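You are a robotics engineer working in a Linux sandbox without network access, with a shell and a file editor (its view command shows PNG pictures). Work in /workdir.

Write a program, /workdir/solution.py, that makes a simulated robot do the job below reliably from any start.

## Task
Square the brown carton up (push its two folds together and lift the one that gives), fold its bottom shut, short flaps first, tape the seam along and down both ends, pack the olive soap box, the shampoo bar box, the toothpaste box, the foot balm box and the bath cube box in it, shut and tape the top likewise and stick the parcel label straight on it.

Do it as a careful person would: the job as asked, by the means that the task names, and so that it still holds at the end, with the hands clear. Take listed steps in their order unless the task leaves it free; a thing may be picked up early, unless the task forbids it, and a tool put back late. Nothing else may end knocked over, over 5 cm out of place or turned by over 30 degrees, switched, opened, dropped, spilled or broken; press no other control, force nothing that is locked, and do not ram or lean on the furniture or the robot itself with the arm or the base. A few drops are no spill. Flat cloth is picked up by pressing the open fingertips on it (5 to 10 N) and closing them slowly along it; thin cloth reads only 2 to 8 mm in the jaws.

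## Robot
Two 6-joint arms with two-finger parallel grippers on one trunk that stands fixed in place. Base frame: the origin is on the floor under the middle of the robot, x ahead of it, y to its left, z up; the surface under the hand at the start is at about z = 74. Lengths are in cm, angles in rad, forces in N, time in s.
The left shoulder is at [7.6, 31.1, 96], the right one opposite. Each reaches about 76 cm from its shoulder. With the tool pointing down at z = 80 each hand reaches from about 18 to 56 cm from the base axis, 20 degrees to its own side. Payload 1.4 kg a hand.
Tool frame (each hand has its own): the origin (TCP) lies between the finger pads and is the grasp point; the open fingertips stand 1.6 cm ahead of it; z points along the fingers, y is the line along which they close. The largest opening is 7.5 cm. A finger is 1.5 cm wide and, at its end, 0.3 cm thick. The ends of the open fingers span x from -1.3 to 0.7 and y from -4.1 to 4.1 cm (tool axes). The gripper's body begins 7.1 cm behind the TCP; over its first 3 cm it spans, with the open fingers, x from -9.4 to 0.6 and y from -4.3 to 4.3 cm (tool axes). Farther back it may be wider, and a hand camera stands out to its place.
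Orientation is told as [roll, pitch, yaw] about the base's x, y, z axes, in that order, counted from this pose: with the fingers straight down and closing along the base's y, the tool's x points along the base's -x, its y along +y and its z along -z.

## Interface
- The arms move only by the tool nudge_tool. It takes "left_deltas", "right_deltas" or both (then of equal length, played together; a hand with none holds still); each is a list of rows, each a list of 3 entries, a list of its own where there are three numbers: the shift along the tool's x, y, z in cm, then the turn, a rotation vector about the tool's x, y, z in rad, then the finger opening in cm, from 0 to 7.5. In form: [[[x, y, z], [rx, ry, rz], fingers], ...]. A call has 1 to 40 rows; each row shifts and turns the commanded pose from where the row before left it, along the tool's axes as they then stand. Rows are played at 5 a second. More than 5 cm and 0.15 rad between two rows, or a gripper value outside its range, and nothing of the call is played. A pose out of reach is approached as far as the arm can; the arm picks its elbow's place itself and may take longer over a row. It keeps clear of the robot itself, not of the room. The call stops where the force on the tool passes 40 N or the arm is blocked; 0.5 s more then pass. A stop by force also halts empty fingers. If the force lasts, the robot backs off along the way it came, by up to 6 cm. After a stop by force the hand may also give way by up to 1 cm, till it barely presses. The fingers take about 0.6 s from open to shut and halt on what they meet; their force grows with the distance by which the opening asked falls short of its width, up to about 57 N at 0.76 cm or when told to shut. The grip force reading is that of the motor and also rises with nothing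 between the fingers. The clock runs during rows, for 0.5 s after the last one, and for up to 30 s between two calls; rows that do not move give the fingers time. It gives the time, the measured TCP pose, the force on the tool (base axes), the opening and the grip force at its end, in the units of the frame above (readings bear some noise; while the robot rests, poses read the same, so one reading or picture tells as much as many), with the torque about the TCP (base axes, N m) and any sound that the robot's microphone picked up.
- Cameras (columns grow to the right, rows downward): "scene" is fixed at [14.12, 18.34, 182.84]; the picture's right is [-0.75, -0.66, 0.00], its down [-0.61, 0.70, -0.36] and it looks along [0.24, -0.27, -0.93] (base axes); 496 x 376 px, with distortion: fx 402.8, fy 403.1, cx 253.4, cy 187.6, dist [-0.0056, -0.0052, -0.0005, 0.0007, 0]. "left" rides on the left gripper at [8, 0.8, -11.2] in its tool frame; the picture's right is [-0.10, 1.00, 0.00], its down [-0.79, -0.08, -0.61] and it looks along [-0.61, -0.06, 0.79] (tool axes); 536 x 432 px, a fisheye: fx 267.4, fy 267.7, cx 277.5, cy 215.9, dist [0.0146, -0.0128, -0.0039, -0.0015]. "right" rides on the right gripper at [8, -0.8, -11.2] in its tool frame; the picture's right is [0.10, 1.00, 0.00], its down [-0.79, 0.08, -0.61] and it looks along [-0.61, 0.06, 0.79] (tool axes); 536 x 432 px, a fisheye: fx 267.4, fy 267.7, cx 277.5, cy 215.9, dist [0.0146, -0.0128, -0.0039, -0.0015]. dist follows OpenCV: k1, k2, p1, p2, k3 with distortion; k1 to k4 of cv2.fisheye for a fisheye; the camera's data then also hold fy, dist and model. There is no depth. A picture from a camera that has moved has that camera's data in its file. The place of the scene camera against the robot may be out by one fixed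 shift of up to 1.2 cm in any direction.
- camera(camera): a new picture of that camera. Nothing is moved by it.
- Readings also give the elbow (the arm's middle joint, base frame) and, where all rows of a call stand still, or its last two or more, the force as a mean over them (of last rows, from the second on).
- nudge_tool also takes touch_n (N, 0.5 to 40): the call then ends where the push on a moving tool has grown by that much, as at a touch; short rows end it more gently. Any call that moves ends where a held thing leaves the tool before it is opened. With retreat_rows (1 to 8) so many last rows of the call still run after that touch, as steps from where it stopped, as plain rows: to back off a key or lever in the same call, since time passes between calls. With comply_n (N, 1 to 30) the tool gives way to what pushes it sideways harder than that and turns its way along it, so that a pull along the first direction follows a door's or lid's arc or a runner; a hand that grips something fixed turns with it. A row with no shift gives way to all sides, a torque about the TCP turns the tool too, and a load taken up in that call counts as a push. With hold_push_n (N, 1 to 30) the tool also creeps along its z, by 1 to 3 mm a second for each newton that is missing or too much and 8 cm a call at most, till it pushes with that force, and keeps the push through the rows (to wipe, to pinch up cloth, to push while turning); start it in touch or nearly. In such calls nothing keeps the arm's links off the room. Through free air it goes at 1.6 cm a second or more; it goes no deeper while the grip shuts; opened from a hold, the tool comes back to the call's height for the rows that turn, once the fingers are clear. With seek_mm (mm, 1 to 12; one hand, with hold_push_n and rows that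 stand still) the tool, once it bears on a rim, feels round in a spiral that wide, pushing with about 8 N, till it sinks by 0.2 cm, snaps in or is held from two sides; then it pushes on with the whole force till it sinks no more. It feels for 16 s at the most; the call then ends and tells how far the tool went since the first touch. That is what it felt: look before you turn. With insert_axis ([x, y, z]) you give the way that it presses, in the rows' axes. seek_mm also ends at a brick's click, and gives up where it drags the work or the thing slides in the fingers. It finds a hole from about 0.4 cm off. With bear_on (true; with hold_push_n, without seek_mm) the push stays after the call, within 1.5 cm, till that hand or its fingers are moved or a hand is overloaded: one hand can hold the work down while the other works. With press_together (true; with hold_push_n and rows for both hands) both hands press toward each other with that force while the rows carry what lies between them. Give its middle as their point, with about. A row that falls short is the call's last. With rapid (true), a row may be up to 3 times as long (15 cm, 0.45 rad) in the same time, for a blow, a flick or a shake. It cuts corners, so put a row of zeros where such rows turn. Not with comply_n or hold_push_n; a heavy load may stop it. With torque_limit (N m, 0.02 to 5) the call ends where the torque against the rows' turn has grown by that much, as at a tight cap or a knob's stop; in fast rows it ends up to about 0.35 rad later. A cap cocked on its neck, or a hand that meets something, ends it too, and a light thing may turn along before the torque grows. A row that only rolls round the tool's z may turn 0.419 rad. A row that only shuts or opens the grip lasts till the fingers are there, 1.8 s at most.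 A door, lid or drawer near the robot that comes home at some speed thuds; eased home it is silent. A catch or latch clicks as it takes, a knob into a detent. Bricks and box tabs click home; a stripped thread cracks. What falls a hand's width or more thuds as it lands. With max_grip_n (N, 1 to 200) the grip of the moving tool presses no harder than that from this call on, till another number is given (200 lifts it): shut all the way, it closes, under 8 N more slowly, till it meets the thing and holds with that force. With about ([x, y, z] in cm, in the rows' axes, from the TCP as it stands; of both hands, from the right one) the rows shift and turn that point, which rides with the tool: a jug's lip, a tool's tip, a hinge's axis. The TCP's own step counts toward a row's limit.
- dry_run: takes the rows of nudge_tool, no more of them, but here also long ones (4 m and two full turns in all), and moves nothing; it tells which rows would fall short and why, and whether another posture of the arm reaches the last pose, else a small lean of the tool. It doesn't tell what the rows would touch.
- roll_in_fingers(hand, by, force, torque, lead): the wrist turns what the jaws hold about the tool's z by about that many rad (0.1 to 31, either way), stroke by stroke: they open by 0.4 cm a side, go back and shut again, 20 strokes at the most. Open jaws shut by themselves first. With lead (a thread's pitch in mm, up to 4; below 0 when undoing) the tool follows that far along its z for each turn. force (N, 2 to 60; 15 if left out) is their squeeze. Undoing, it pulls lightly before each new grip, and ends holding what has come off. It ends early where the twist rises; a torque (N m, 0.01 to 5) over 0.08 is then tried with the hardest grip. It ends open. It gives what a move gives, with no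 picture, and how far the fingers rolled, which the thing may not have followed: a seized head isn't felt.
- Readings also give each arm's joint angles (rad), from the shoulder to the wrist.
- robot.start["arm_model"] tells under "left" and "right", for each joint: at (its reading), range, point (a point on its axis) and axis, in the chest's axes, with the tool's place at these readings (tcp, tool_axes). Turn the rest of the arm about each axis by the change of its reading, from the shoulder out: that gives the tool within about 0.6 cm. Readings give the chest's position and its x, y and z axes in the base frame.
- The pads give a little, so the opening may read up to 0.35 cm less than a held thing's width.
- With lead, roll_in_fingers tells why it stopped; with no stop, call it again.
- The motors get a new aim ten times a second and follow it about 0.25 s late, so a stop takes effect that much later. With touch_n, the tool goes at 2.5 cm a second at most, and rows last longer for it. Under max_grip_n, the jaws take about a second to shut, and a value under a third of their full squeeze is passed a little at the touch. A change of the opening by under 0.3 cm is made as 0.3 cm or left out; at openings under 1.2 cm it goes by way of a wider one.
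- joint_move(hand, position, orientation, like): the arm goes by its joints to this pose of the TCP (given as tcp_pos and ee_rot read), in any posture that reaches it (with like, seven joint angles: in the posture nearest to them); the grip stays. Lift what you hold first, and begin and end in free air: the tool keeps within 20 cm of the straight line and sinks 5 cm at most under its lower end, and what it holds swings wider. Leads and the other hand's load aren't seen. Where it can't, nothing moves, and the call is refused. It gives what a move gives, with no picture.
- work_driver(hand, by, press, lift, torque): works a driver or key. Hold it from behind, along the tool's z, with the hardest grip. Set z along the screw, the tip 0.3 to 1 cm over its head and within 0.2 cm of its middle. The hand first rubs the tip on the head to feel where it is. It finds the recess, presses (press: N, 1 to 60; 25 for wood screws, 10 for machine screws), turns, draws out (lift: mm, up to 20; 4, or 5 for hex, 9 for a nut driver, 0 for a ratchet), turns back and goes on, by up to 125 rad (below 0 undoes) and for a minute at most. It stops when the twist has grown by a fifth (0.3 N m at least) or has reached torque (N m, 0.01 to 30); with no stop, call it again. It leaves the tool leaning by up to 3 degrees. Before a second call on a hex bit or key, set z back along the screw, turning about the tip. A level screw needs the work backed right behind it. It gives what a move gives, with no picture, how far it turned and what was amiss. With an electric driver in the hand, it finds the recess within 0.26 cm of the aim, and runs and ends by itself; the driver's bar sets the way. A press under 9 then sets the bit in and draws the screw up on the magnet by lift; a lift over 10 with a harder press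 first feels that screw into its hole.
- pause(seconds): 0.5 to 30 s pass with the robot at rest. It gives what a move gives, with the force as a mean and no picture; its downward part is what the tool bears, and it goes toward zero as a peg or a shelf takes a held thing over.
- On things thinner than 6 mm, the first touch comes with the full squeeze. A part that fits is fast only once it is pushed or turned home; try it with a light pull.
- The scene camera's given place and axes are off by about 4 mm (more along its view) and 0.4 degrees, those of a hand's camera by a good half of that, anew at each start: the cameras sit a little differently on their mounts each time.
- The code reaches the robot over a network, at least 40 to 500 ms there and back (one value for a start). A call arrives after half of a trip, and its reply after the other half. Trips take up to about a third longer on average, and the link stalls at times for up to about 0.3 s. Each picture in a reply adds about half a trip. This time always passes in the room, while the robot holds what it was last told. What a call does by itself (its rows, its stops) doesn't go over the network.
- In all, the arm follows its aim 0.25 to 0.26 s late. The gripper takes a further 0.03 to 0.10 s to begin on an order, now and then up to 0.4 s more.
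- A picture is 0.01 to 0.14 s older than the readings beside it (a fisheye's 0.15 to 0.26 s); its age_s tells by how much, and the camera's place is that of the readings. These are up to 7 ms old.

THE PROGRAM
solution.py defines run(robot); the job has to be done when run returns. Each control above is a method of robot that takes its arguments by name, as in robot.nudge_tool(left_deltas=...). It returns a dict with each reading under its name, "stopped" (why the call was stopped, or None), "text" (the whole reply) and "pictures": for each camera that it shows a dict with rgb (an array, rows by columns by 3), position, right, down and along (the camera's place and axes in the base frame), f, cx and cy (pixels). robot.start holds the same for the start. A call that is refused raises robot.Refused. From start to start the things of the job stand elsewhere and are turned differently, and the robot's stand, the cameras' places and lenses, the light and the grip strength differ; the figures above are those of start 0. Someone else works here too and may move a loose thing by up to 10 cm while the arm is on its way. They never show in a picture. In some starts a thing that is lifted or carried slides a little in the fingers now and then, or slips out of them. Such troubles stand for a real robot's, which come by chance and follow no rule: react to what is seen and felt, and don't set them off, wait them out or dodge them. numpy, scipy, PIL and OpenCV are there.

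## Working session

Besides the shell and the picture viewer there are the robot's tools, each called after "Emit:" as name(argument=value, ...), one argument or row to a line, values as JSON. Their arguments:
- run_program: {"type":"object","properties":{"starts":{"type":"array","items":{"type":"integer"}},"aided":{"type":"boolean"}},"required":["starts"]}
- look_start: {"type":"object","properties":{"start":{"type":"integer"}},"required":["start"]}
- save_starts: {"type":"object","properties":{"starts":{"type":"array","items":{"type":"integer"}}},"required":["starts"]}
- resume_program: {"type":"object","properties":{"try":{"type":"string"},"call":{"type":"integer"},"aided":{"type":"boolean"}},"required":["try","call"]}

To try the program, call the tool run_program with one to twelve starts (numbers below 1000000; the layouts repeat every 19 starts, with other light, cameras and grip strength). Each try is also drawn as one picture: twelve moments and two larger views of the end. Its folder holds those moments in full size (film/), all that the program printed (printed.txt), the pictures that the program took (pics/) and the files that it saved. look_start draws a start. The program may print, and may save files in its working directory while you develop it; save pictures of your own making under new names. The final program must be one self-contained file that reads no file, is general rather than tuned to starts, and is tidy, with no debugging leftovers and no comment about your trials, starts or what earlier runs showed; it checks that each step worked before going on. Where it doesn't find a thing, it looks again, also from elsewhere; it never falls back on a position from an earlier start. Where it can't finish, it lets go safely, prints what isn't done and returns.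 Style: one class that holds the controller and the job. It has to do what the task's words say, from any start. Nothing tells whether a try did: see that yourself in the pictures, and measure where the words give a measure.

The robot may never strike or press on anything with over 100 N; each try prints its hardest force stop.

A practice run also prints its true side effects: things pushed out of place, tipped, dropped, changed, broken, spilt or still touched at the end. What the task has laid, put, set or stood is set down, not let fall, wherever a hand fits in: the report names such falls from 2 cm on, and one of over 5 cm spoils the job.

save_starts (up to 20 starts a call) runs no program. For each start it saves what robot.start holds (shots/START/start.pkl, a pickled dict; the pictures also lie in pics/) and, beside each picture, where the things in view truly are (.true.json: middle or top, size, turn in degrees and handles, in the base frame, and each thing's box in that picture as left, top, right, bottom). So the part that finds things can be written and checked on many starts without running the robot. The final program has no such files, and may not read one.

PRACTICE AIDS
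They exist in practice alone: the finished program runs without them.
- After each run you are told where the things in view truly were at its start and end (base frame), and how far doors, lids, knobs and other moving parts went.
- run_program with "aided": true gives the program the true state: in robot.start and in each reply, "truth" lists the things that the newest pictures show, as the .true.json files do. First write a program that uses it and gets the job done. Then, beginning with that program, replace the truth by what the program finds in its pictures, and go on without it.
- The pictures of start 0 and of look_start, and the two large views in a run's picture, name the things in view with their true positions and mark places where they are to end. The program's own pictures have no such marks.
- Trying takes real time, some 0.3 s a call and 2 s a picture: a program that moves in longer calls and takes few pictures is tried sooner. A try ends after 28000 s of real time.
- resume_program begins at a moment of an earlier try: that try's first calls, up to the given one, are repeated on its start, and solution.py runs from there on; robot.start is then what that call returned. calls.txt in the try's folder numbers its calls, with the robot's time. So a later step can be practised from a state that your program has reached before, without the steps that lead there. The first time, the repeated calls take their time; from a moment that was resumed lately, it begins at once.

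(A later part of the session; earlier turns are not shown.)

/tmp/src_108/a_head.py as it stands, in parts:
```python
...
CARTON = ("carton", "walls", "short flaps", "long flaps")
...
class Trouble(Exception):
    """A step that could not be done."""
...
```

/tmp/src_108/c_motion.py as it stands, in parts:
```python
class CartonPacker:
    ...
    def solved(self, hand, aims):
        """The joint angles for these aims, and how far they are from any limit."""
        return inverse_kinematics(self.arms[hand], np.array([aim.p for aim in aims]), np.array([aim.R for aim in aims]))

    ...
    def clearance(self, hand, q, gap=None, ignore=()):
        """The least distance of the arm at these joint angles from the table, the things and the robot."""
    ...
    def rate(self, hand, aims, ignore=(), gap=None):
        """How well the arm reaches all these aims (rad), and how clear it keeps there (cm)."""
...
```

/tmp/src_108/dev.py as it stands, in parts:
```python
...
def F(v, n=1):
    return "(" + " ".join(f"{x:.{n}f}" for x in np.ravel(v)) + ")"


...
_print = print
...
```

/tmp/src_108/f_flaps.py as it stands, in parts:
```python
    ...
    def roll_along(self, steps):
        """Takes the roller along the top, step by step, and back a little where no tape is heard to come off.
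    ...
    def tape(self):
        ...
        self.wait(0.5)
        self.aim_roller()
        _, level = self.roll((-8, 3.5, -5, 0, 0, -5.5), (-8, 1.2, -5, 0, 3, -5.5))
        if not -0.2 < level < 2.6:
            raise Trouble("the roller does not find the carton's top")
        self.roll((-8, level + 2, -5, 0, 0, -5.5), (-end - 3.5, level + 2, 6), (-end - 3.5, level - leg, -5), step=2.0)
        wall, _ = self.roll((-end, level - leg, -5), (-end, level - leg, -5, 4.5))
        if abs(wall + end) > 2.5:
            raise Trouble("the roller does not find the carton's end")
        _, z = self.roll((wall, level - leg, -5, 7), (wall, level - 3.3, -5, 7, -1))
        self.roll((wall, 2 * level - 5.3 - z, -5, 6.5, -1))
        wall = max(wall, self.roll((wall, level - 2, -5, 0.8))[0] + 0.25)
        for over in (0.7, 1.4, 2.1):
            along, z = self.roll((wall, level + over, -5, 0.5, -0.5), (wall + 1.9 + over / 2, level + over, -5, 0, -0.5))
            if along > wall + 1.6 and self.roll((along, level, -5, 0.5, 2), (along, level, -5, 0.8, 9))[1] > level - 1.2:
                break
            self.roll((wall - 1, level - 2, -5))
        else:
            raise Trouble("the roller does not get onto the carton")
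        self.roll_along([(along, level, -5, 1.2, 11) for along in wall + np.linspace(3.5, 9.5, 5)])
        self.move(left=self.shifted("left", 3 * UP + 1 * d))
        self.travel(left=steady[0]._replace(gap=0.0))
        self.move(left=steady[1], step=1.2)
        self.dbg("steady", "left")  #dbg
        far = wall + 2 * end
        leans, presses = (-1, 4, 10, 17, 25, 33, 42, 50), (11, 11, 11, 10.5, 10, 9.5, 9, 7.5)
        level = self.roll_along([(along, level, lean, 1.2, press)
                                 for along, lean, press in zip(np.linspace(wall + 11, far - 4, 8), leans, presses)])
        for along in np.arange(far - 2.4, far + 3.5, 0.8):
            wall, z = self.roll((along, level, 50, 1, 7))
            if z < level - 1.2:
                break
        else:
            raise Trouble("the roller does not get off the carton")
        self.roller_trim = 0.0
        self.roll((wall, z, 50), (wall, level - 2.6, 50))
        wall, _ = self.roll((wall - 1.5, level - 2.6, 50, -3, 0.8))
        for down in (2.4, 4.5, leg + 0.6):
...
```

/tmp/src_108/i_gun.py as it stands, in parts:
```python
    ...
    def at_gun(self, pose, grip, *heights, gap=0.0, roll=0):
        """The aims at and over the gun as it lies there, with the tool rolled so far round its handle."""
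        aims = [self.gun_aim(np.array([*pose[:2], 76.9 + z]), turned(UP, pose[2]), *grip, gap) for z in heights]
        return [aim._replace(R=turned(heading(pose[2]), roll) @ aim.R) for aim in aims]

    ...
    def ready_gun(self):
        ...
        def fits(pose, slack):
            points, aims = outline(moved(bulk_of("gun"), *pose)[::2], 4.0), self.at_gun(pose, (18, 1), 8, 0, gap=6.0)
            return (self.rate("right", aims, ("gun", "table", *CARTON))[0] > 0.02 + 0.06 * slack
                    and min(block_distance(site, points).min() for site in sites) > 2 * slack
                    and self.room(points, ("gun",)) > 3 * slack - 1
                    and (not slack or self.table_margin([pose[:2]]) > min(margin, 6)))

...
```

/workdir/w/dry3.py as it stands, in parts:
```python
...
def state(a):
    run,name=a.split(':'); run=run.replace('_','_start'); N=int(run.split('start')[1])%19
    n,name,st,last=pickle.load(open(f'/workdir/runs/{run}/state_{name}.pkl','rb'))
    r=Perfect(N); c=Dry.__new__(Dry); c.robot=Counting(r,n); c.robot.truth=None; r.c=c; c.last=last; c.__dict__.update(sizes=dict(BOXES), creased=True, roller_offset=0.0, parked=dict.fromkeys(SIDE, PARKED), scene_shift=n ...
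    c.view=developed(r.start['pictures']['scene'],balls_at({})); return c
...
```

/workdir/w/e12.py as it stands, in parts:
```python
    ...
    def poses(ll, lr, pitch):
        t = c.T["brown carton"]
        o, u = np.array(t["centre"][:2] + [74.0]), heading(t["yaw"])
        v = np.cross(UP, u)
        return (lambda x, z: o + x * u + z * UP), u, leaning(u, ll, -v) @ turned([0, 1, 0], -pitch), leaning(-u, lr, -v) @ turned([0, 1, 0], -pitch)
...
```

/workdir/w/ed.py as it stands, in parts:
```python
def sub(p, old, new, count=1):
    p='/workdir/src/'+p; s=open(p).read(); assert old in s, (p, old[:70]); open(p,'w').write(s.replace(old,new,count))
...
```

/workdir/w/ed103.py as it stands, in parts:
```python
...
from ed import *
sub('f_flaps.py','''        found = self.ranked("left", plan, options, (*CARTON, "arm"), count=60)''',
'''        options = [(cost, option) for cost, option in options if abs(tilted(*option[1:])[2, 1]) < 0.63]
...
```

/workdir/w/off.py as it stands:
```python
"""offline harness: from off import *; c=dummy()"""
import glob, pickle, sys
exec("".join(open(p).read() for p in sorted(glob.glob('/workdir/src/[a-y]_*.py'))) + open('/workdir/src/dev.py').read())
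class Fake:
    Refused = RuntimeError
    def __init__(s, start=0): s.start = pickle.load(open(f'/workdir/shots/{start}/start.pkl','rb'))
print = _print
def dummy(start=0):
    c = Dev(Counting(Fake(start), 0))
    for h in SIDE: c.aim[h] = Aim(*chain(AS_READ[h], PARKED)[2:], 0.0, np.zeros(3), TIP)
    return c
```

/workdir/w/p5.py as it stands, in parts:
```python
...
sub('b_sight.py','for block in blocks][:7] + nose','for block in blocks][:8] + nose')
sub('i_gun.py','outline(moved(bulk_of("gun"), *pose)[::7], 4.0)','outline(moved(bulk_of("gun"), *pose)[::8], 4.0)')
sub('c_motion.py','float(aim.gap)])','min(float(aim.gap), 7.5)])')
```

```bash
cd /workdir; for s in 350 355 356 358 361 362 363 364; do echo "--- $s"; grep -E "MOVED|STOP|TROUBLE|!! near|RESYNC" runs/108_start$s/log.txt | cut -c1-170 | head -14; done; cat src/y_job.py
```

```text
--- 350
   !! near right -0.1 robot in roll<tape<tape_shut
   !! near right -2.1 robot in roll<tape<tape_shut
   !! near right -1.7 robot in roll<tape<tape_shut
   !! near right -0.8 robot in roll<tape<tape_shut
   !! near right -0.8 robot in roll<tape<tape_shut
   !! near right -0.8 robot in roll<tape<tape_shut
   !! near right -0.8 robot in roll<tape<tape_shut
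   !! near right -1.2 robot in roll<tape<tape_shut
   ** MOVED[313] olive soap box [37.6, 44.8, 75.5] -155.0 -> [31.7, 47.6, 75.5] -157.0 hand 9
!! TROUBLE p3 321 the olive soap box is not in the fingers | None | pick < pack < pack_box < pack_box
   ** MOVED[338] olive soap box [41.2, 3.4, 77.8] 141.0 -> [41.6, 3.8, 76.1] 142.0 hand 4
   !! near left 0.2 robot in pick<put_aside<fetch
   !! near left 0.2 robot in fingers<pick<put_aside
   !! near left 0.2 robot in pick<put_aside<fetch
--- 355
   !! near right -0.6 bath cube box in drag<fetch<clear_site
   !! near right -0.1 bath cube box in drag<fetch<clear_site
   !! near right -0.1 bath cube box in drag<fetch<clear_site
   !! near right -1.8 foot balm box in fingers<pick<put_aside
   !! near right -1.7 robot in roll<tape<tape_shut
   !! near right -1.2 robot in roll<tape<tape_shut
   !! near right -0.2 robot in roll<tape<tape_shut
   !! near right 0.2 robot in roll<tape<tape_shut
   !! near right 0.2 robot in roll<tape<tape_shut
   !! near right 0.2 robot in roll<tape<tape_shut
   !! near right -0.1 robot in roll<tape<tape_shut
   ** MOVED[337] olive soap box [41.5, 3.2, 78.0] 141.0 -> [41.6, 3.6, 76.3] 140.0 hand 4
   ** MOVED[395] olive soap box [41.6, 3.7, 76.1] 140.0 -> [45.0, -2.6, 76.1] 93.0 hand 14
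   ** MOVED[395] shampoo bar box [47.8, -1.8, 76.3] 141.0 -> [45.2, -10.9, 76.2] 93.0 hand 18
--- 356
   !! near left -0.1 robot in pick<put_aside<fetch
   ** MOVED[83] olive soap box [51.8, 2.5, 75.5] 100.0 -> [47.9, 7.3, 75.5] 101.0 hand 7
!! TROUBLE room 84 the olive soap box is not in the fingers | None | pick < put_aside < fetch < clear_site
   !! near right -1.6 foot balm box in fingers<pick<put_aside
   !! near right 0.2 robot in fingers<let_go<put_aside
   !! near left -0.0 robot in slide_carton<place_flat<make_room
   !! near right 0.2 robot in roll<tape<tape_shut
   !! near right -2.2 robot in roll<tape<tape_shut
   !! near right -1.7 robot in roll<tape<tape_shut
   !! near right -0.5 robot in roll<tape<tape_shut
   !! near right -0.5 robot in roll<tape<tape_shut
   !! near right -0.5 robot in roll<tape<tape_shut
   !! near right -0.5 robot in roll<tape<tape_shut
   !! near right -0.8 robot in roll<tape<tape_shut
--- 358
   ** MOVED[64] olive soap box [66.8, 31.8, 75.5] 117.0 -> [72.7, 32.0, 75.5] 115.0 hand 9
!! TROUBLE room 115 the toothpaste box has slipped out of the fingers | stopped in row 4 (left hand): the held thing left the tool; the commanded pose is now the measured
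   !! near right -1.0 robot in roll<tape<tape_shut
   !! near right -3.5 robot in roll<tape<tape_shut
   !! near right -3.1 robot in roll<tape<tape_shut
   !! near right -1.7 robot in roll<tape<tape_shut
   !! near right -1.3 robot in roll<tape<tape_shut
   !! near right -1.3 robot in roll<tape<tape_shut
   !! near right -1.3 robot in roll<tape<tape_shut
   !! near right 0.2 robot in roll<tape<tape_shut
   !! near right -1.6 robot in roll<tape<tape_shut
   !! near right -0.0 robot in travel<lay_gun<tape_shut
   ** MOVED[416] olive soap box [41.8, 3.5, 76.3] 141.0 -> [45.0, -3.0, 76.2] 94.0 hand 15
   ** MOVED[416] shampoo bar box [47.8, -1.9, 76.4] 141.0 -> [45.2, -11.2, 76.3] 94.0 hand 18
--- 361
   !! near right 0.4 robot in roll<tape<tape_shut
   !! near right -2.1 robot in roll<tape<tape_shut
   !! near right -1.6 robot in roll<tape<tape_shut
   !! near right -0.4 robot in roll<tape<tape_shut
   !! near right -0.2 robot in roll<tape<tape_shut
   !! near right -0.3 robot in roll<tape<tape_shut
   !! near right -0.3 robot in roll<tape<tape_shut
   !! near right -0.6 robot in roll<tape<tape_shut
   ** MOVED[378] shampoo bar box [48.1, -1.8, 76.4] 142.0 -> [45.5, -11.2, 76.3] 94.0 hand 18
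   ** MOVED[378] toothpaste box [45.3, 0.3, 79.4] 138.0 -> [45.1, -7.7, 79.3] 90.0 hand 14
   ** MOVED[378] foot balm box [43.1, -6.7, 76.7] 46.0 -> [38.5, -10.7, 76.6] -2.0 hand 14
   ** MOVED[394] olive soap box [45.7, -3.0, 76.1] -90.0 -> [41.6, -3.3, 76.1] -33.0 hand 16
   ** MOVED[394] shampoo bar box [45.7, -11.1, 76.2] 94.0 -> [48.4, -7.8, 76.2] 150.0 hand 20
   ** MOVED[394] foot balm box [38.7, -10.7, 76.5] -2.0 -> [44.1, -13.4, 76.5] 54.0 hand 16
--- 362
   !! near right 0.4 robot in roll<tape<tape_shut
   !! near right -1.3 robot in roll<tape<tape_shut
   !! near right -0.9 robot in roll<tape<tape_shut
   !! near right -0.8 robot in roll<tape<tape_shut
   !! near right -0.7 robot in roll<tape<tape_shut
   !! near right -0.7 robot in roll<tape<tape_shut
   !! near right -0.6 robot in roll<tape<tape_shut
   !! near right -0.9 robot in roll<tape<tape_shut
   ** MOVED[389] olive soap box [41.6, 3.1, 76.1] 137.0 -> [44.9, -3.3, 76.1] 91.0 hand 16
   ** MOVED[389] shampoo bar box [47.5, -2.4, 76.3] 137.0 -> [45.0, -11.4, 76.2] 91.0 hand 19
   ** MOVED[389] toothpaste box [44.5, 0.1, 79.3] 136.0 -> [44.8, -7.4, 79.2] 90.0 hand 14
   ** MOVED[389] bath cube box [37.1, -1.7, 76.4] 135.0 -> [38.3, -3.4, 76.4] 89.0 hand 17
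   ** MOVED[405] olive soap box [45.0, -3.2, 76.1] 92.0 -> [40.9, -3.6, 76.1] 146.0 hand 17
   ** MOVED[405] shampoo bar box [45.1, -11.3, 76.2] 91.0 -> [47.5, -8.2, 76.2] 145.0 hand 20
--- 363
   ** MOVED[6] foot balm box [47.8, 18.9, 75.8] -34.0 -> [57.3, 19.4, 75.8] -37.0 hand 12
   !! near right -0.1 robot in roll<tape<tape_shut
   !! near right -2.0 robot in roll<tape<tape_shut
   !! near right -1.6 robot in roll<tape<tape_shut
   !! near right -0.7 robot in roll<tape<tape_shut
   !! near right -0.6 robot in roll<tape<tape_shut
   !! near right -0.6 robot in roll<tape<tape_shut
   !! near right -0.6 robot in roll<tape<tape_shut
   !! near right -0.9 robot in roll<tape<tape_shut
   ** MOVED[362] olive soap box [43.0, 3.3, 76.2] -40.0 -> [46.0, -3.5, 76.3] -87.0 hand 16
   ** MOVED[362] shampoo bar box [48.1, -1.7, 76.2] 140.0 -> [45.9, -10.6, 76.2] 94.0 hand 19
   ** MOVED[362] toothpaste box [45.2, 0.8, 79.2] 138.0 -> [45.7, -6.8, 79.2] 91.0 hand 15
   ** MOVED[362] foot balm box [43.8, -7.1, 76.5] -44.0 -> [38.9, -11.2, 76.5] -91.0 hand 15
   ** MOVED[362] bath cube box [37.9, -0.9, 76.2] -41.0 -> [39.3, -2.7, 76.2] -88.0 hand 16
--- 364
   !! near right 0.3 robot in roll<tape<tape_shut
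   !! near right -0.4 robot in roll<tape<tape_shut
   !! near right -2.1 robot in roll<tape<tape_shut
   !! near right -1.6 robot in roll<tape<tape_shut
   !! near right -1.2 robot in roll<tape<tape_shut
   !! near right -1.3 robot in roll<tape<tape_shut
   !! near right -1.3 robot in roll<tape<tape_shut
   !! near right -1.3 robot in roll<tape<tape_shut
   !! near right 0.2 robot in roll<tape<tape_shut
   !! near right -1.6 robot in roll<tape<tape_shut
   !! near right -1.1 robot in travel<lay_gun<tape_shut
   ** MOVED[358] olive soap box [41.8, 3.1, 76.2] -39.0 -> [44.8, -3.1, 76.2] -87.0 hand 17
   ** MOVED[358] shampoo bar box [47.6, -2.3, 76.4] -133.0 -> [44.7, -11.1, 76.3] 180.0 hand 20
   ** MOVED[358] toothpaste box [44.6, 0.3, 79.4] -41.0 -> [44.7, -7.1, 79.3] -89.0 hand 16

    # ---------------------------------------------------------------- the job

    def withdraw(self):
        """Sets down what the hands carry, lets go of all else and takes the hands away."""
        def back_off(hand, *shifts):
            for by in shifts:
                with contextlib.suppress(Trouble):
                    return self.move(**{hand: self.shifted(hand, by)}, step=1.5)

        for hand in SIDE:
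            if self.carrying[hand] and self.carrying[hand][0] == "carton":
                self.carrying[hand] = None
                back_off(hand, -3.0 * UP)
            if self.carrying[hand] and self.carrying[hand][0] != "label" and self.opening(hand) < 1.2:
                self.held[hand] = self.carrying[hand] = None
        for hand in sorted(SIDE, key=lambda hand: not self.carrying[hand]):
            self.take_up(hand)
            if self.carrying[hand]:
                back_off(hand, 10 * UP, 6 * UP, 3 * UP)
            elif not self.is_parked(hand):
                self.fingers(hand, min(self.opening(hand) + 2.5, 7.5) if self.opening(hand) > 0.1 else 0.0)
                back_off(hand, 2 * UP - 4 * self.aim[hand].R[:, 2], 5 * UP, 4 * UP + 3 * AHEAD)
        self.park(*(hand for hand in SIDE if not self.carrying[hand]))
        for hand in SIDE:
            if self.carrying[hand] and self.carrying[hand][0] == "gun":
                self.lay_gun(self.poses["gun"])
            elif self.carrying[hand] and self.carrying[hand][0] in BOXES:
                self.park(hand)
                view = self.look("scene")
                for name in set(BOXES) - {*self.packed, self.carrying[hand][0]}:
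                    self.find(name, view)
                self.put_aside(hand, self.carrying[hand][0], self.free_places(hand, self.carrying[hand][0]))
        self.park()

    def look_over(self):
        """Finds the carton and the loose things anew."""
        if self.table is None:
            return
        if self.carton.shear < 10:
            self.locate("flat")
            view = self.look("scene")
        else:
            standing = self.carton.R[2, 2] > 0.5 and (max(self.carton.flaps) > 0 or self.packed)
            view = self.see_carton(*part_shut(self.carton) if standing else tumbled(self.carton))
        for name in ("gun", *BOXES):
            if name not in self.packed and not (name in self.blocks and self.refine(name, view, self.poses[name])):
                self.locate(name, view)

    def make_room(self):
        """Takes the gun and the boxes out of the carton's way."""
        self.ready_gun()
        self.clear_site(wait=True)
        self.place_flat()
        self.clear_site()

    def open_carton(self):
        """Squares the carton up and stands it on the site with its bottom flaps on top."""
        for _ in range(8):
            tube, (place, yaw) = self.carton, self.site("fold")
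            if tube.R[2, 2] > 0.5:
                if abs(tube.shear - 90) < 4:
                    return
                self.shear_square(place, yaw)
            elif tube.shear > 22:
                self.stand_up(place, yaw + 12)
            else:
                if self.tries:
                    self.make_room()
                self.place_flat()
                self.square_up()
            self.see_carton(tube)
        raise Trouble("the carton does not stay square")

    def bring_to(self, name):
        for _ in range(4):
            if self.is_at(name):
                return
            tube = self.carton
            (self.slide_carton if min(tube.flaps) > 30 else self.swing_round)(*self.site(name))
            self.see_carton(tube)

    def fold_shut(self):
        """Folds the flaps at the upper end, the short ones first."""
        self.let_flaps_up()
        if max(self.carton.flaps[1::2]) < 20:
            self.bring_to("fold")
            if self.carton.shut and 50 < max(self.carton.flaps) < 80:
                with contextlib.suppress(NoWay):
                    self.tuck_in()
            most = min(152 + 4 * self.tries, 160)
            self.shut_short_flaps(left=most, right=108 if self.carton.shut else most)
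            self.see_carton()
            self.bring_to("tape")
        elif min(self.carton.flaps) > 30 and not self.is_at("tape", 4, 12):
            self.bring_to("tape")
        self.shut_long_flaps()
        self.see_carton(*part_shut(self.carton))
        self.creased = True

    def tape_shut(self):
        """Tapes the seam at the upper end."""
        if not self.creased:
            if min(self.carton.flaps) > 80 and self.taped():
                return
            self.fold_shut()
        self.locate("gun")
        self.ready_gun()
        self.take_gun()
        try:
            self.tape()
        finally:
            self.keep_clear_of(self.carton._replace(flaps=(90, 50, 90, 50)))
        self.park("left")
        self.lay_gun(self.poses["gun"])
        if not self.taped():
            self.let_flaps_up()
            raise Trouble("the tape does not lie along the seam and down both ends")

    def turn_over(self):
        """Stands the carton on its taped bottom."""
        if not self.carton.shut:
            self.note(self.carton._replace(R=self.carton.R * [1, -1, -1], shear=90.0, shut=True, flaps=(0, 0, 0, 0)))
        for _ in range(5):
            if self.carton.R[2, 2] > 0.5:
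                return
            if self.carton.R[2, 2] < -0.5:
                self.tip_over()
            else:
                self.stand_up(*self.site("pack"))
            self.see_carton(*tumbled(self.carton))
        raise Trouble("the carton does not come to stand on its bottom")

    def pack_box(self, name):
        """Packs a box, and sees that it lies in the carton."""
        self.clear_site()
        self.bring_to("pack")
        before, mishap = self.contents(), None
        try:
            try:
                self.pack(name)
            except NoWay:
                self.fetch(name, 56)
                self.pack(name)
        except Trouble as trouble:
            mishap = trouble
            self.withdraw()
        changed = ndimage.binary_opening(np.linalg.norm(self.contents() - before, axis=-1) > 0.2, iterations=2)
        print("   changed", changed.sum() / 4)  #dbg
        self.park()
        if changed.sum() < 30 and (mishap or self.find(name, self.look("scene"))):
            raise mishap or Trouble(f"the {name} is not in the carton")
        self.packed.append(name)
        self.dbg_packed()  #dbg

    def stick_label(self):
        """Sticks the label on, and sees that it lies straight."""
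        if self.carrying["right"] or not self.label_shows():
            if not self.carrying["right"]:
                self.take_label()
            self.lay_label()
            if not self.label_shows():
                raise Trouble("the label is not on the carton")
        self.press_label()
        self.see_carton()
        if not self.label_shows():
            raise Trouble("the label does not stay on the carton")
        askew = abs(wrapped(self.poses["label"][2] - bearing(self.carton.R[:, 0]), 180))
        if askew > 8:
            print(f"The label has stuck {askew:.0f} degrees askew.")

    def attempt(self, step):
        """Does a step. After a trouble it lets go, looks again and takes the step up anew. Tells whether it is done."""
        self.body_margin = 0.0
        for self.tries in range(5):
            try:
                if self.tries:
                    self.withdraw()
                    self.look_over()
                step()
                return True
            except (Trouble, self.robot.Refused) as trouble:
                self.dbg_trouble(trouble)  #dbg
                print(f"Trouble: {trouble}.")
        return False

    def steps(self):
        return [("find the things", self.survey), ("make room", self.make_room),
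                ("square the carton up", self.open_carton), ("fold the bottom shut", self.fold_shut),
                ("tape the bottom", self.tape_shut), ("turn the carton over", self.turn_over),
                *((f"pack the {name}", functools.partial(self.pack_box, name)) for name in PLACES),
                ("fold the top shut", self.fold_shut), ("tape the top", self.tape_shut),
                ("put the tape gun back", self.return_gun), ("stick the label on", self.stick_label)]

    def run(self):
        """Does the steps in their order; where one cannot be done, it leaves things safe and says what is left."""
        steps = self.steps()
        for k, (_, step) in enumerate(steps):
            if not self.attempt(step):
                self.attempt(self.withdraw)
                if self.gun_home is not None and step != self.return_gun:
                    self.attempt(self.return_gun)
                print("Not done: " + "; ".join(what for what, _ in steps[k:]) + ".")
                return
        print("The carton is packed, taped and labelled.")
```

```bash
cd /workdir; cat w/dry3.py; sed -n 1,80p w/dry2.py; cat w/par.sh; cat w/ed.py
```

```text
"""dry3.py 077_223:p2,077_226:p2 'stage;stage' [-v] : plans from a real state"""
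from dry2 import *
from off import _print
def state(a):
    run,name=a.split(':'); run=run.replace('_','_start'); N=int(run.split('start')[1])%19
    n,name,st,last=pickle.load(open(f'/workdir/runs/{run}/state_{name}.pkl','rb'))
    r=Perfect(N); c=Dry.__new__(Dry); c.robot=Counting(r,n); c.robot.truth=None; r.c=c; c.last=last; c.__dict__.update(sizes=dict(BOXES), creased=True, roller_offset=0.0, parked=dict.fromkeys(SIDE, PARKED), scene_shift=np.zeros(3), body_margin=0.0); c.__dict__.update(revive(st)); c.blocks.pop("robot",None); c.acts=[]
    c.view=developed(r.start['pictures']['scene'],balls_at({})); return c
if __name__=="__main__":
  for a in sys.argv[1].split(','):
    t0=time.time(); c=state(a)
    try:
        for st in sys.argv[2].split(";"): eval("c."+st)
        res="ok"
    except Trouble as e: res="TROUBLE "+st+" "+str(e)+" | "+" < ".join(f.name for f in traceback.extract_tb(e.__traceback__)[::-1][:4])
    _print(a,res,*c.acts,f"cpu={time.time()-t0:.0f}",flush=True)
"""planning check with a perfect robot and no pictures: dry2.py layouts 'stage,stage' [-v]"""
from vis import *
from s12 import truth
import time
V='-v' in sys.argv
import off; _print=off._print
if not V: off.print=lambda *a: None
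class Perfect:
    Refused=RuntimeError
    def __init__(s,N): s.start=pickle.load(open(f'/workdir/shots/{N}/start.pkl','rb')); s.t=0
    def reply(s):
        c=s.c; d=dict(c.last,stopped=None,text="heard: rip snap",truth=None,time_s=s.t)
        for h in SIDE:
            p,R=chain(AS_READ[h],c.joints(h))[2:]; d[h+"_tcp_pos"]=p; d[h+"_ee_rot"]=Rotation.from_matrix(R@TOOL_DOWN.T).as_euler("xyz"); d[h+"_finger_gap"]=c.aim[h].gap or (c.w if h==c.wh and c.w else 0.2)
        return d
    def nudge_tool(s,**k): s.t+=0.8+0.2*len(k.get("left_deltas") or k.get("right_deltas")); return s.reply()
    def pause(s,seconds): s.t+=seconds; return s.reply()
    def joint_move(s,**k): return s.reply()
class Dry(Dev):
    w,wh=0,None
    def look(s,cam): return s.view
    def refine(s,name,*a,**k): return s.find(name)
    def find(s,name,*a,**k):
        if name not in s.blocks and name!="flat": s.set_pose(name,s.poses[name])
        return True
    def see_carton(s,*a,**k): s.park(); return s.view
    def approach(s,**k): s.travel(**k)
    def contents(s): s.park(); any(s.look_at("left",s.seam()[0]-7*UP,far,slant=13) for far in (38,42)) or s.acts.append("ANOLOOK"); s.k=getattr(s,'k',0)+1; return np.full((30,40,3),s.k)
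    def label_shows(s): s.park(); return 'label' in s.poses
    def lay_label(s): super().lay_label(); s.set_pose('label',[*(s.seam()[0]+3.5*s.carton.R[:,1])[:2],bearing(s.carton.R[:,0])])
    def take_label(s): s.w=0; super().take_label()
    def let_go(s,*a): s.w=0; super().let_go(*a)
    def taped(s): s.dbg_inspect(); return True
    def aim_roller(s): pass
    def dbg_trouble(s,e): raise e
    def dbg_pictures(s): pass
    def pack_all(s):
        for n in PLACES: s.pack_box(n)
    def dbg_label(s,w): pass
    def dbg_packed(s): pass
    def dbg_inspect(s): s.acts.append("see"+"".join(h[0] for h in SIDE if any(s.look_at(h, s.seam()[0] + 12 * SIDE[h]*s.seam()[1] - 4 * UP, far, face=SIDE[h]*s.seam()[1],slant=72.5) for far in (24,20,28)) and not s.park(h)))
    def warn(s,t):
        k=t.split(" ",2)[2]
        if k not in s.__dict__.setdefault("warned",[]) and not ("box" in k and "put_aside" in k) and not ("feeder" in k and "fetch_label" in k): s.warned.append(k); s.acts.append("["+t[0]+t[t.index(" "):].split("<")[0]+"]")
    def pick(s,hand,name,grip): s.wh=hand; s.w=s.box_grip(s.blocks[name][0],*grip)[1]; s.acts.append(hand[0]+":"+name[:4]); super().pick(hand,name,grip)
    def take_gun(s,*a): s.wh,s.w="right",2.2; super().take_gun(*a)
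    def lay_gun(s,pose,*a): s.acts.append("gun"+F(s.poses["gun"],0)+F(pose,0)); super().lay_gun(pose,*a); s.w=0
    def slide_carton(s,place,yaw): s.acts.append("slide"+F([*place,yaw],0)); super().slide_carton(place,yaw)
    def push_round(s,name):
        b=s.blocks[name][0]; p0=s.poses[name]; super().push_round(name); h=[h for h in SIDE if h in s.moved][0]
        P=[a.p+a.R@TIP for a in s.moved[h]]; turn=2*wrapped(bearing(P[3]-P[2])-bearing(P[2]-P[1]))
        c=P[3]+turned(UP,turn)@(b.centre-P[1]); s.set_pose(name,[*c[:2],p0[2]+turn]); s.acts.append(f"push{h[0]}{name[:4]}{turn:.0f}")
    def drag(s,name): p=s.poses[name]; super().drag(name); s.acts.append('pdraw'+name[:4]+F(s.poses[name]-p,0))
    def move(s,**k):
        if k.get("step")==1.2: s.moved=k
        return super().move(**k)
    def roll(s,*steps,**k):
        a,z=super().roll(*steps,**k)
        return (a,z-3) if len(steps)==1 and len(steps[0])==5 and steps[0][4]==7 and a>12.5 else (a,z)
LEAF={0:(78,-10,-2),1:(64.7,-5.7,-4),2:(76,6.4,0),3:(67.7,.6,-1),4:(75,-1,2),5:(75.6,-3.7,1),6:(73.8,0,-1),7:(65.3,2.4,-2),8:(64.6,-3.5,-1),9:(69.7,1,1),10:(80,-7.7,0),11:(66.7,9,5),12:(65,0,-6),13:(73.6,1,-4),14:(63,-5,2),15:(54.5,-39,-45),16:(79.7,10,1.5),17:(76,-3,0),18:(61,-13,-1)}
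GUNS={0:(50,-56,-4),1:(36,-44,22),2:(47,-39,10),3:(36,-48.5,22),4:(49,-54,16),5:(48,-47,16),9:(47,-49,12),11:(43,-39,17),12:(36,-44,12),15:(3.9,-55.5,-54),17:(47.6,-48.2,0)}
def world(N):
    r=Perfect(N); c=Dry(Counting(r,0)); r.c=c; c.acts=[]; T=truth(N); c.robot.truth=list(T.values())
    p=r.start['pictures']['scene']; c.view=v=developed(p,balls_at({}))
    for name in ("feeder","gun","flat",*BOXES):
        t=c.true_of(name)
        if name=="gun" and N in GUNS: t=GUNS[N]
        if name=="flat" and t is None: t={11:(36,0,-90),16:(51,0,-79)}[N]
        if t is None: t={"gun":(LEAF[N][0]-28,-47,10),"feeder":(28,-57,-50) if N==15 else (60,-38,0)}.get(name,(36,40,0)); _print("   (no truth for",name,")")
        c.set_pose(name,t)
    c.robot.truth=None
    c.set_pose("leaflet",LEAF[N]); c.calibrate=lambda h,names:np.zeros(2); c.survey()
    c.table=np.float32([(np.array([*LEAF[N][:2],0])+turned(UP,LEAF[N][2])@[x,y,0])[:2] for x,y in ((-51,-85),(24,-85),(24,55),(-51,55))])[:,None]
    return c
ALL="make_room();open_carton();fold_shut();tape_shut();turn_over();pack_all();fold_shut();tape_shut();return_gun();stick_label()"
if __name__=="__main__":
  for N in eval(sys.argv[1]):
    t0=time.time(); c=world(N)
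    try:
        for st in (ALL if sys.argv[2]=="all" else sys.argv[2]).split(";"): eval("c."+st)
#!/bin/bash
# par.sh 'stages' : dry run on all layouts
cd /workdir/w; export OMP_NUM_THREADS=1 OPENBLAS_NUM_THREADS=1
timeout 570 python3 dry2.py "${2:-list(range(19))}[::2]" "$1" > /tmp/a.txt 2>&1 &
timeout 570 python3 dry2.py "${2:-list(range(19))}[1::2]" "$1" > /tmp/b.txt 2>&1; wait
cat /tmp/a.txt /tmp/b.txt | cut -c1-260 | tail -50
def sub(p, old, new, count=1):
    p='/workdir/src/'+p; s=open(p).read(); assert old in s, (p, old[:70]); open(p,'w').write(s.replace(old,new,count))
def cut(p, a, b, new=""):
    p='/workdir/src/'+p; s=open(p).read(); i=s.index(a); j=s.index(b,i) if b else len(s); open(p,'w').write(s[:i]+new+s[j:])
```

```bash
cd /workdir; cat src/j_label.py; cat src/dev.py | sed -n 150,243p
```

```text
    # ---------------------------------------------------------------- the label

    @staticmethod
    def pinch(spot, way, posture, gap=0.0):
        """The aim that has the fingertips over and under a level sheet, whose far end lies that way."""
        skew, pitch, side, _ = posture
        z = turned(UP, skew) @ way
        return fingertip(spot, turned(np.cross(UP, way), pitch) @ frame(z, side * np.cross(UP, z)), gap)

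    def peeling(self, posture):
        """The aims that take the label by its free end and draw it off the feeder."""
        middle, way = np.array([*self.poses["feeder"][:2], 81.5]), heading(self.poses["feeder"][2])
        draw = posture[-1]
        return [self.pinch(middle - (4 + back) * way + z * UP, way, posture, gap) for back, z, gap in
                ((7, 1.5, 2.5), (3.5, 0, 2.5), (0, 0, 2.5), (draw / 3, 1, 0.0), (0.9 * draw, 7, 0.0), (draw, 13, 0.0))]

    def laying(self, posture, side, end, turn=0):
        """The aims that set the label's far end on a long flap of the carton, if that were turned so far, lower the
        label and draw the fingers off it."""
        way, across = (turned(UP, turn) @ axis for axis in (end * self.seam()[1], side * self.carton.R[:, 1]))
        far = self.seam()[0] + 3.5 * across + LABEL[0] / 2 * way
        steps = [(45, 0, 4, 0.0), *((angle, 0, 0, 0.0) for angle in (45, 35, 25, 15, 8)),
                 (8, 0, 0.7, 1.5), (8, 5, 0.7, 1.5), (8, 5, 5, 1.5)]
        return [self.pinch(far - (9.5 * heading(angle)[0] + back) * way + (9.5 * heading(angle)[1] + z) * UP, way, posture, gap)
                for angle, back, z, gap in steps]

    def take_label(self):
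        """Takes the label off the feeder, in a way in which it can be laid on the carton."""
        self.locate("feeder")
        if any(self.look_at("right", np.array([*self.poses["feeder"][:2], 81.5]), far) for far in (26, 34)):
            self.confirm("feeder", "right")
        del self.blocks["feeder"][1:]
        postures = choices(graded(range(-60, 61, 5), 0, 40), graded((20, 27, 34), 27, 20), graded((-1, 1)), graded((9, 3), 9, 5))
        postures = [(-score, option) for score, option, _ in
                    self.ranked("right", lambda _, *o: self.peeling(o), postures, need=-0.1, enough=1.0, count=len(postures))]
        turns = [(0, 0), *((3 + abs(turn) / 50, turn) for turn in (-60, -45, -30, 30, 45, 60))]
        options = choices(postures, graded((1, -1), 1, 2), graded((-1, 1)), turns)
        for _ in range(4):
            posture, _, _, turn = self.choose(["right"], lambda _, *o: self.laying(*o), options, "lay the label", ignore=CARTON)[1]
            if not turn:
                break
            self.park()
            self.slide_carton(self.carton.centre[:2], bearing(self.carton.R[:, 0]) + turn)
            self.see_carton()
        else:
            raise Trouble("the carton does not turn to where the label can be laid on it")
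        self.travel(right=self.peeling(posture)[0], rest=2)
        self.confirm("feeder", "right", turn=0.2)
        aims, way = self.peeling(posture), heading(self.poses["feeder"][2])
        self.move(right=aims[1], step=1.2)
        for back in (0.0, 0.8, 1.5):
            self.move(right=aims[2]._replace(p=aims[2].p - back * way), step=1.2, rest=2)
            self.fingers("right", 0.0, rest=5, max_grip_n=30)
            self.dbg_label("pinched")  #dbg
            if self.opening("right") < 0.25:
                break
            self.fingers("right", aims[2].gap)
        else:
            raise Trouble("the label's free end is not in the fingers")
        self.move(right=aims[3:], step=1.2)
        self.dbg_label("peeled")  #dbg
        droop = self.aim["right"].R.T @ (way - 0.8 * UP)
        self.held["right"] = Load(np.array([(*(TIP + far * droop), 3.0) for far in (3, 6)]), TIP, 0.0)
        self.carrying["right"] = "label", posture

    def lay_label(self):
        """Lays the label in the fingers on the carton."""
        posture, options = self.carrying["right"][1], choices(graded((1, -1), 1, 2), graded((-1, 1)))
        with self.unloaded("right"):
            place = self.choose(["right"], lambda _, *o: self.laying(posture, *o), options, "lay the label", ignore=CARTON)[1]
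        aims = self.laying(posture, *place)
        self.approach(right=aims[0], ignore=CARTON[:1])
        self.held["right"] = self.carrying["right"] = None
        self.dbg_label("over")  #dbg
        self.move(right=aims[1:6], step=1.0, rest=1)
        self.dbg_label("laid")  #dbg
        self.move(right=aims[6], rest=3)
        self.move(right=aims[7:], step=1.0)
        self.dbg_label("left")  #dbg

    def label_shows(self):
        """Whether the label is seen to lie on the carton."""
        self.park()
        return self.find("label", self.look("scene"), self.carton.centre[:2], 9)

    def press_label(self):
        """Presses the label on, from its middle out."""
        top, d, _ = self.seam()
        middle = np.array([*self.poses["label"][:2], top[2]])

        def plan(_, spin, lean):
            R = tilted(spin, lean, 0, d)
            return [fingertip(middle + along * d + z * UP, R, 4.0, -push * UP) for along in (0, 4.3, -4.3)
                    for z, push in ((2, 0), (0, 0), (0, 12), (0, 0), (2, 0))]

        options = choices(graded((0, 180)), graded(range(-30, 31, 10), 0, 40))
        hand, option = self.choose(SIDE, plan, options, "press the label on", ignore=(*CARTON, "label"))
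        aims = plan(hand, *option)
        self.approach(**{hand: aims[0]}, ignore=CARTON[:1])
        self.move(**{hand: aims[1:]}, step=1.2)
        self.dbg_label("pressed")  #dbg
        return "err " + F([*e[:2], wrapped(e[2], 90 if name in ("shampoo bar box", "foot balm box") else 180 if name in (*BOXES, "label") else 360)])

    def dbg_found(self, name, view, score, support, pose):
        print(f"   find[{self.robot.n}{'h' if view.lens[3] else 's'}] {name[:7]} {self.__dict__.pop('score', 0):.2f}/{support:.2f}/{score} {F(pose, 0)} {self.off(name, pose)}")

    def dbg_thing(self, name, pose):
        print(f"   laid[{self.robot.n}] {name[:7]} {F(pose, 0)} {self.off(name, pose)}")

    def flap_angles(self):
        T = self.truth(quiet=True)
        c = T.get("brown carton", {})
        return " ".join(f"{''.join(w[0] for w in k.split())}={t['now']:.0f}" for k, t in T.items() if k.endswith("flap") and abs(t["now"]) > 0.6 and ("top" in k) == bool(self.carton.shut)) + f" {c.get('centre', '')}"

    def dbg_carton(self, view, E, t, support, agree, scores):
        true = None
        try:
            true = self.true_carton(t)
            err = f"err {F((t.centre - true.centre)[:2])} yaw {wrapped(bearing(t.R[:, 0]) - bearing(true.R[:, 0]), 180):.1f} sh {t.shear - true.shear:.1f} {self.flap_angles()}"
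        except Exception as e:
            err = repr(e)
        print(f"   SEE[{self.robot.n}] {F(t.centre)} yaw {bearing(t.R[:, 0]):.0f} sh {t.shear:.0f} fl {F(t.flaps, 0)} agree {agree:.2f} sup {support:.2f} {F(scores, 2)} | {err} | exp {F((E.centre - t.centre)[:2])} {wrapped(bearing(E.R[:, 0]) - bearing(t.R[:, 0]), 180):.0f} {E.shear - t.shear:.0f}")
        with open("cartons.pkl", "ab") as f:
            pickle.dump(plain((self.robot.n, view._replace(tint=None, light=None), E, t, true, self.blocks)), f)

    def dbg_label(self, what):
        top, d, n = self.seam()
        self.robot.camera(camera="scene" if what in ("over", "pressed", "left") else "right")
        t = [t for t in self.robot.truth or [] if t["name"] == "parcel label"]
        print("     L", self.robot.n, what, [(F([(x["centre"] - top) @ v for v in (d, n, UP)]), round(wrapped(x["yaw"] + 90 - bearing(d), 180)), x["tilt"], x["foot_top_z"]) for x in t], self.opening("right"), F(self.felt("right")), self.last["stopped"] or "", *re.findall("heard.*", self.last["text"]))

    def dbg_trouble(self, e):
        print("!! TROUBLE", self.stage, self.robot.n, e, "|", self.last["stopped"], "|", " < ".join(f.name for f in traceback.extract_tb(e.__traceback__)[::-1][:4]))
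        _print("trouble", self.stage, self.robot.n, e)

    def dbg_packed(self):
        self.truth("packed", "left"); self.true_boxes()

    def nearest(self, hand, aim, names=("walls", "short flaps", "long flaps")):
        tool = self.tool_balls(hand, aim.gap)
        cen, rad = arm_balls(self.arms[hand], self.solved(hand, [aim])[0][0], tool)
        d, nm, k, i = min(((block_distance(b, cen) - rad).min(), nm, k, (block_distance(b, cen) - rad).argmin()) for nm in names for k, b in enumerate(self.blocks[nm]))
        return f"{d:.1f} {nm[0]}{k} {F(tool[i - 13][:3], 0) if i >= 13 else i}"

    def true_boxes(self):
        top, d, n = self.seam()
        for t in self.robot.truth or []:
            p = np.array(t.get("centre", [999, 0, 0])) - top
            if t["name"] in BOXES and np.linalg.norm(p[:2]) < 14:
                print("       ", t["name"][:8], F([p @ d, p @ n, t["centre"][2] - TABLE]), "yaw", round(wrapped(t["yaw"] - bearing(d), 180)), "tilt", t["tilt"], t["foot_top_z"])

    def mark(self, name):
        state = {k: v for k, v in self.__dict__.items() if k not in ("robot", "last")}
        with open(f"state_{name}.pkl", "wb") as f:
            pickle.dump((self.robot.n, name, plain(state), {k: v for k, v in self.last.items() if k not in ("pictures", "truth")}), f)
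        print(f"== {name} call {self.robot.n} t={self.last['time_s']:.0f}")


def revive(x):
    kind, v = x
    if kind == "raw":
        return v
    if kind == "dict":
        return {k: revive(w) for k, w in v.items()}
    items = [revive(w) for w in v]
    return items if kind == "list" else tuple(items) if kind == "tuple" else globals()[kind](*items)


def make(robot, cls):
    if STATE:
        n, name, state, last = pickle.loads(zlib.decompress(base64.b64decode(STATE)))
        c = cls.__new__(cls)
        c.robot, c.last = Counting(robot, n), last
        c.__dict__.update(sizes=dict(BOXES), parked=dict.fromkeys(SIDE, PARKED), creased=False, roller_offset=0.0, roller_trim=0.0, scene_shift=np.zeros(3), body_margin=0.0)
        c.__dict__.update(revive(state)); c.blocks.pop('robot', None)
        return c, name
    return cls(Counting(robot, 0)), None


NAMES = "survey room open fold1 tape1 turn p1 p2 p3 p4 p5 fold2 tape2 gun label".split()


def stages(robot, last="label"):
    c, stage = make(robot, Dev)
    import time
    for name, (_, step) in list(zip(NAMES, c.steps()))[NAMES.index(stage) + 1 if stage else 0:NAMES.index(last) + 1]:
        c.stage = name
        try:
            if not c.attempt(step):
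                _print("gave up", name); return c
        except Exception:
            print(traceback.format_exc()); _print("crash", name, c.robot.n); return c
        c.mark(name); print("   cpu", round(time.process_time()))
    _print("done")
    return c
```

```bash
cd /workdir; cat > w/s38.py <<'EOF'
from dry3 import *
from off import _print
import glob
seen={}
for d in sorted(glob.glob('/workdir/runs/*/state_survey.pkl'),reverse=True):
    run=d.split('/')[-2]; N=int(run.split('start')[1])
    if N%19 in seen: continue
    try: c=state(run.replace('_start','_')+':survey')
    except Exception as e: continue
    seen[N%19]=1
    g=c.poses['gun']
    aims=c.at_gun(g,(18,1),8,0,gap=6.0)
    q,m=c.solved('right',aims)
    _print(N%19,N,F(g,0),F(m,2),F(c.clearance('right',q,6.0,(*c.blocks,'table','arm')),1))
EOF
w/py s38.py | sort -n; ls runs/108_start357/ runs/108_start357/film | head -40
```

```text
0 361 (50 -56 -5) (-0.43 -0.43) (7.6 8.0)
1 362 (36 -45 22) (0.20 0.20) (4.9 4.9)
2 363 (47 -39 10) (-0.51 -0.51) (7.9 8.2)
3 364 (36 -49 23) (0.30 0.30) (7.4 8.0)
4 327 (49 -56 16) (-0.04 -0.04) (7.3 7.9)
5 347 (48 -47 16) (-0.15 -0.15) (7.6 8.0)
6 329 (45 -50 7) (-0.26 -0.26) (7.6 8.1)
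7 349 (37 -44 10) (-0.10 -0.10) (3.7 2.9)
8 350 (35 -46 -2) (-0.30 -0.30) (2.4 1.2)
9 332 (48 -49 11) (-0.22 -0.22) (7.6 8.1)
10 352 (52 -54 9) (-0.22 -0.22) (7.4 7.9)
11 315 (43 -40 17) (-0.28 -0.28) (7.8 8.2)
12 316 (35 -43 14) (0.04 0.04) (3.1 2.5)
13 355 (55 -53 7) (-0.28 -0.28) (7.5 8.0)
14 356 (42 -48 -1) (-0.42 -0.42) (7.8 8.2)
15 357 (4 -56 -55) (0.28 0.28) (-0.7 -2.5)
16 358 (53 -48 5) (-0.51 -0.51) (7.5 8.0)
17 302 (47 -48 10) (-0.29 -0.29) (7.6 8.1)
18 341 (32 -58 10) (0.28 0.28) (7.2 7.8)
runs/108_start357/:
calls.txt
cartons.pkl
film
film.png
log.txt
looks.pkl
pics
printed.txt
solution.py
state_fold1.pkl
state_open.pkl
state_room.pkl
state_survey.pkl

runs/108_start357/film:
00_0s.png
01_50s.png
02_110s.png
03_158s.png
04_260s.png
05_349s.png
06_448s.png
07_532s.png
08_590s.png
09_679s.png
10_757s.png
11_839s.png
```

```bash
cd /workdir; cat > w/ed104.py <<'EOF'
import sys; sys.path.insert(0,'/workdir/w')
from ed import *
sub('i_gun.py','''            return (self.rate("right", aims, ("gun", "table", *CARTON))[0] > 0.02 + 0.06 * slack
''','''            reach, clear = self.rate("right", aims, (*self.blocks, "table", "arm"))
            return (reach > 0.02 + 0.06 * slack and clear > 2 * slack + 0.3
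''')
sub('f_flaps.py','''            raise Trouble("the roller does not find the carton's end")
''','''            raise Trouble("the roller does not find the carton's end")
        far = wall + 2 * end
''')
sub('f_flaps.py','''        far = wall + 2 * end
        leans, presses = (-1, 4, 10, 17, 25, 33, 42, 50), (11, 11, 11, 10.5, 10, 9.5, 9, 7.5)
        level = self.roll_along([(along, level, lean, 1.2, press)
                                 for along, lean, press in zip(np.linspace(wall + 11, far - 4, 8), leans, presses)])
        for along in np.arange(far - 2.4, far + 3.5, 0.8):
''','''        leans, presses = (-1, 4, 10, 17, 25, 33, 42), (11, 11, 11, 10.5, 10, 9.5, 9)
        level = self.roll_along([(along, level, lean, 1.2, press)
                                 for along, lean, press in zip(np.linspace(wall + 11, far - 5.6, 7), leans, presses)])
        for along in (far - 4, *np.arange(far - 2.4, far + 3.5, 0.8)):
''')
EOF
python3 w/ed104.py; w/py dry3.py 108_357:survey "make_room();open_carton();fold_shut();tape_shut();turn_over();pack_all();fold_shut();tape_shut();return_gun();stick_label()" -v | grep -vE "^  R|flap |^  T|^       [lr]:" | cut -c1-250 | tail -50
```

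```text
   choose move the bath cube box [(-10.14, 'left', ((0, -20, 2.6), ((52.0, 20.0, 75.5), -30), 180))]
   laid[95] bath cu (52 20 138) at (52.0 20.0 137.7)
   choose move the foot balm box [(-7.57, 'left', ((0, -55, 1.5), ((67.0, 0.0, 75.5), 0), 180))]
   laid[103] foot ba (67 0 154) at (67.0 0.0 153.8)
   choose move the olive soap box [(0.10, 'right', ((2, -30, 0), ((37.0, 0.0, 75.5), 0), 0))]
   laid[112] olive s (37 0 -44) at (37.0 0.0 -44.1)
   choose move the olive soap box [(-7.92, 'left', ((2, -40, 0), ((67.0, 17.5, 75.5), 0), 0))]
   laid[121] olive s (67 18 -12) at (67.0 17.5 -11.6)
   pair slide the carton -0.83 {'left': (16, 0, 180, 10), 'right': (8, 10, 180, 0)} ['(0.58 1.03)', '(0.35 0.26)']
   span (39.0 36.8)
   choose stand the carton up [(-2.15, 'left', ((7, -60, 40, 1), 24.0, (41.0, -4.0))), (-3.34, 'right', ((7, 30, 50, -1), 12.0, (38.0, -7.0)))]
   pair take the carton by its flaps -0.75 {'left': (2, 1, -20, 0, 0), 'right': (0, -1, 10, 0, 5)} ['(0.26 5.32)', '(0.25 5.26)']
   pair fold the short flaps -0.03 {'left': (180, 40, 0), 'right': (180, 40, 0)} ['(0.49 1.97)', '(0.31 1.97)']
   pair take the carton by its flaps -1.91 {'left': (1, 1, -50, 7, 0), 'right': (3, 1, 0, 0, 5)} ['(0.31 6.22)', '(0.10 4.59)']
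   pair fold the long flaps -1.47 {'left': (0, (340, 50, 60)), 'right': (0, (100, 80, 0))} ['(0.24 2.07)', '(0.25 2.11)']
      slip ['(0.94)', '(0.07)']
   choose hold the flaps down [(-0.0, 'left', (30,))]
   laid[239] gun (4 -62 -55) at (4.0 -62.3 -54.8)
   choose stop the carton's foot [(-0.42, 'right', (60, 50, 0))]
   pair tip the carton -0.42 {'left': (0, 40, 15), 'right': (210, 40, 0)} ['(0.33 5.82)', '(0.29 2.66)']
   choose stand the carton up [(-0.25, 'left', ((0, 30, 10, -1), -8.000000000000014, (40.0, 0.0)))]
   choose pack the shampoo bar box [(-1.21, 'left', ((1, -45, 0), 0, 0))]
      clear ['0.8 l1 10', '0.9 l1 (-7 -5 -6)', '0.9 l1 (-7 -5 -6)', '1.0 l1 (-7 -5 -6)', '1.7 l0 (-1 5 -4)', '4.7 s0 (0 -4 1)'] tcp (-7.3 2.6 3.7)
   changed 297.0
   choose move the olive soap box [(-3.55, 'left', ((2, -40, 0), ((59.5, 25.0, 75.5), -30), 0))]
   laid[287] olive s (60 25 -35) at (59.5 25.0 -35.3)
   choose pack the foot balm box [(-1.55, 'left', ((0, -50, 1.0), 0, 0))]
      clear ['0.5 w3 (-1 -5 -6)', '0.5 l1 (-1 -5 -6)', '0.5 l1 (-1 -5 -6)', '0.9 l1 (-1 -5 -6)', '1.5 s1 (9 0 -12)', '5.1 s1 (9 0 -12)'] tcp (-6.5 -2.6 3.9)
   changed 297.0
   choose pack the olive soap box [(-2.16, 'left', ((2, -25, -2.49), 8, 0))]
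      clear ['-0.4 s1 (9 0 -12)', '-0.4 s1 (9 0 -12)', '-0.4 s1 (9 0 -12)', '0.6 s1 (9 0 -12)', '2.0 l0 (-1 4 -4)', '5.1 l0 (0 3 1)'] tcp (-1.9 2.8 3.8)
   changed 297.0
   choose move the toothpaste box [(-3.55, 'left', ((0, -40, 0), ((59.5, 25.0, 75.5), -30), 180))]
   laid[328] toothpa (60 25 145) at (59.5 25.0 144.7)
   choose pack the bath cube box [(-1.79, 'left', ((0, -15, -2.6), 0, 0))]
      clear ['-0.0 s1 (9 0 -12)', '-0.0 s1 (9 0 -12)', '-0.0 s1 (9 0 -12)', '1.1 s1 (9 0 -12)', '2.0 l1 (-1 -4 -4)', '5.2 l1 (0 -3 1)'] tcp (-2.0 -2.6 3.4)
   changed 297.0
   choose pack the toothpaste box [(-1.03, 'left', ((0, -20, 0), 0, 0))]
      clear ['0.9 l0 (-1 4 -6)', '0.9 l0 (-1 4 -6)', '0.9 l0 (-1 4 -6)', '1.8 l0 (-1 4 -4)', '3.2 l0 (-0 3 -2)', '5.3 l0 (0 3 1)'] tcp (-3.7 3.0 3.1)
   changed 297.0
   pair take the carton by its flaps -0.9 {'left': (1, 1, -30, 7, 0), 'right': (3, 1, -10, 0, 0)} ['(0.27 5.84)', '(0.27 5.33)']
   pair fold the short flaps -0.01 {'left': (180, 40, 0), 'right': (180, 40, 0)} ['(0.60 1.97)', '(0.56 2.07)']
   pair take the carton by its flaps -1.51 {'left': (1, 1, -40, 7, 0), 'right': (3, 1, 10, 0, 5)} ['(0.49 6.64)', '(0.20 5.24)']
      slip ['(1.21)']
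      slip ['(0.00)']
   choose hold the flaps down [(-0.0, 'left', (30,))]
   laid[463] gun (4 -62 -55) at (4.0 -62.3 -54.8)
   choose move the tape gun [(-0.75, 'right', (array([  4.03189633, -56.2686245 , -54.79403021]), (-10, -1, 0)))]
   laid[479] gun (4 -56 -55) at (4.0 -56.3 -54.8)
108_357:survey TROUBLE stick_label() there is no way to lay the label | choose < take_label < take_label < stick_label gun(4 -56 -55)(4 -62 -55) l:sham l:toot l:bath l:foot r:oliv [r -1.6 olive soap box in move] l:oliv slide(42 -11 -102) [r -0.3 robo
```

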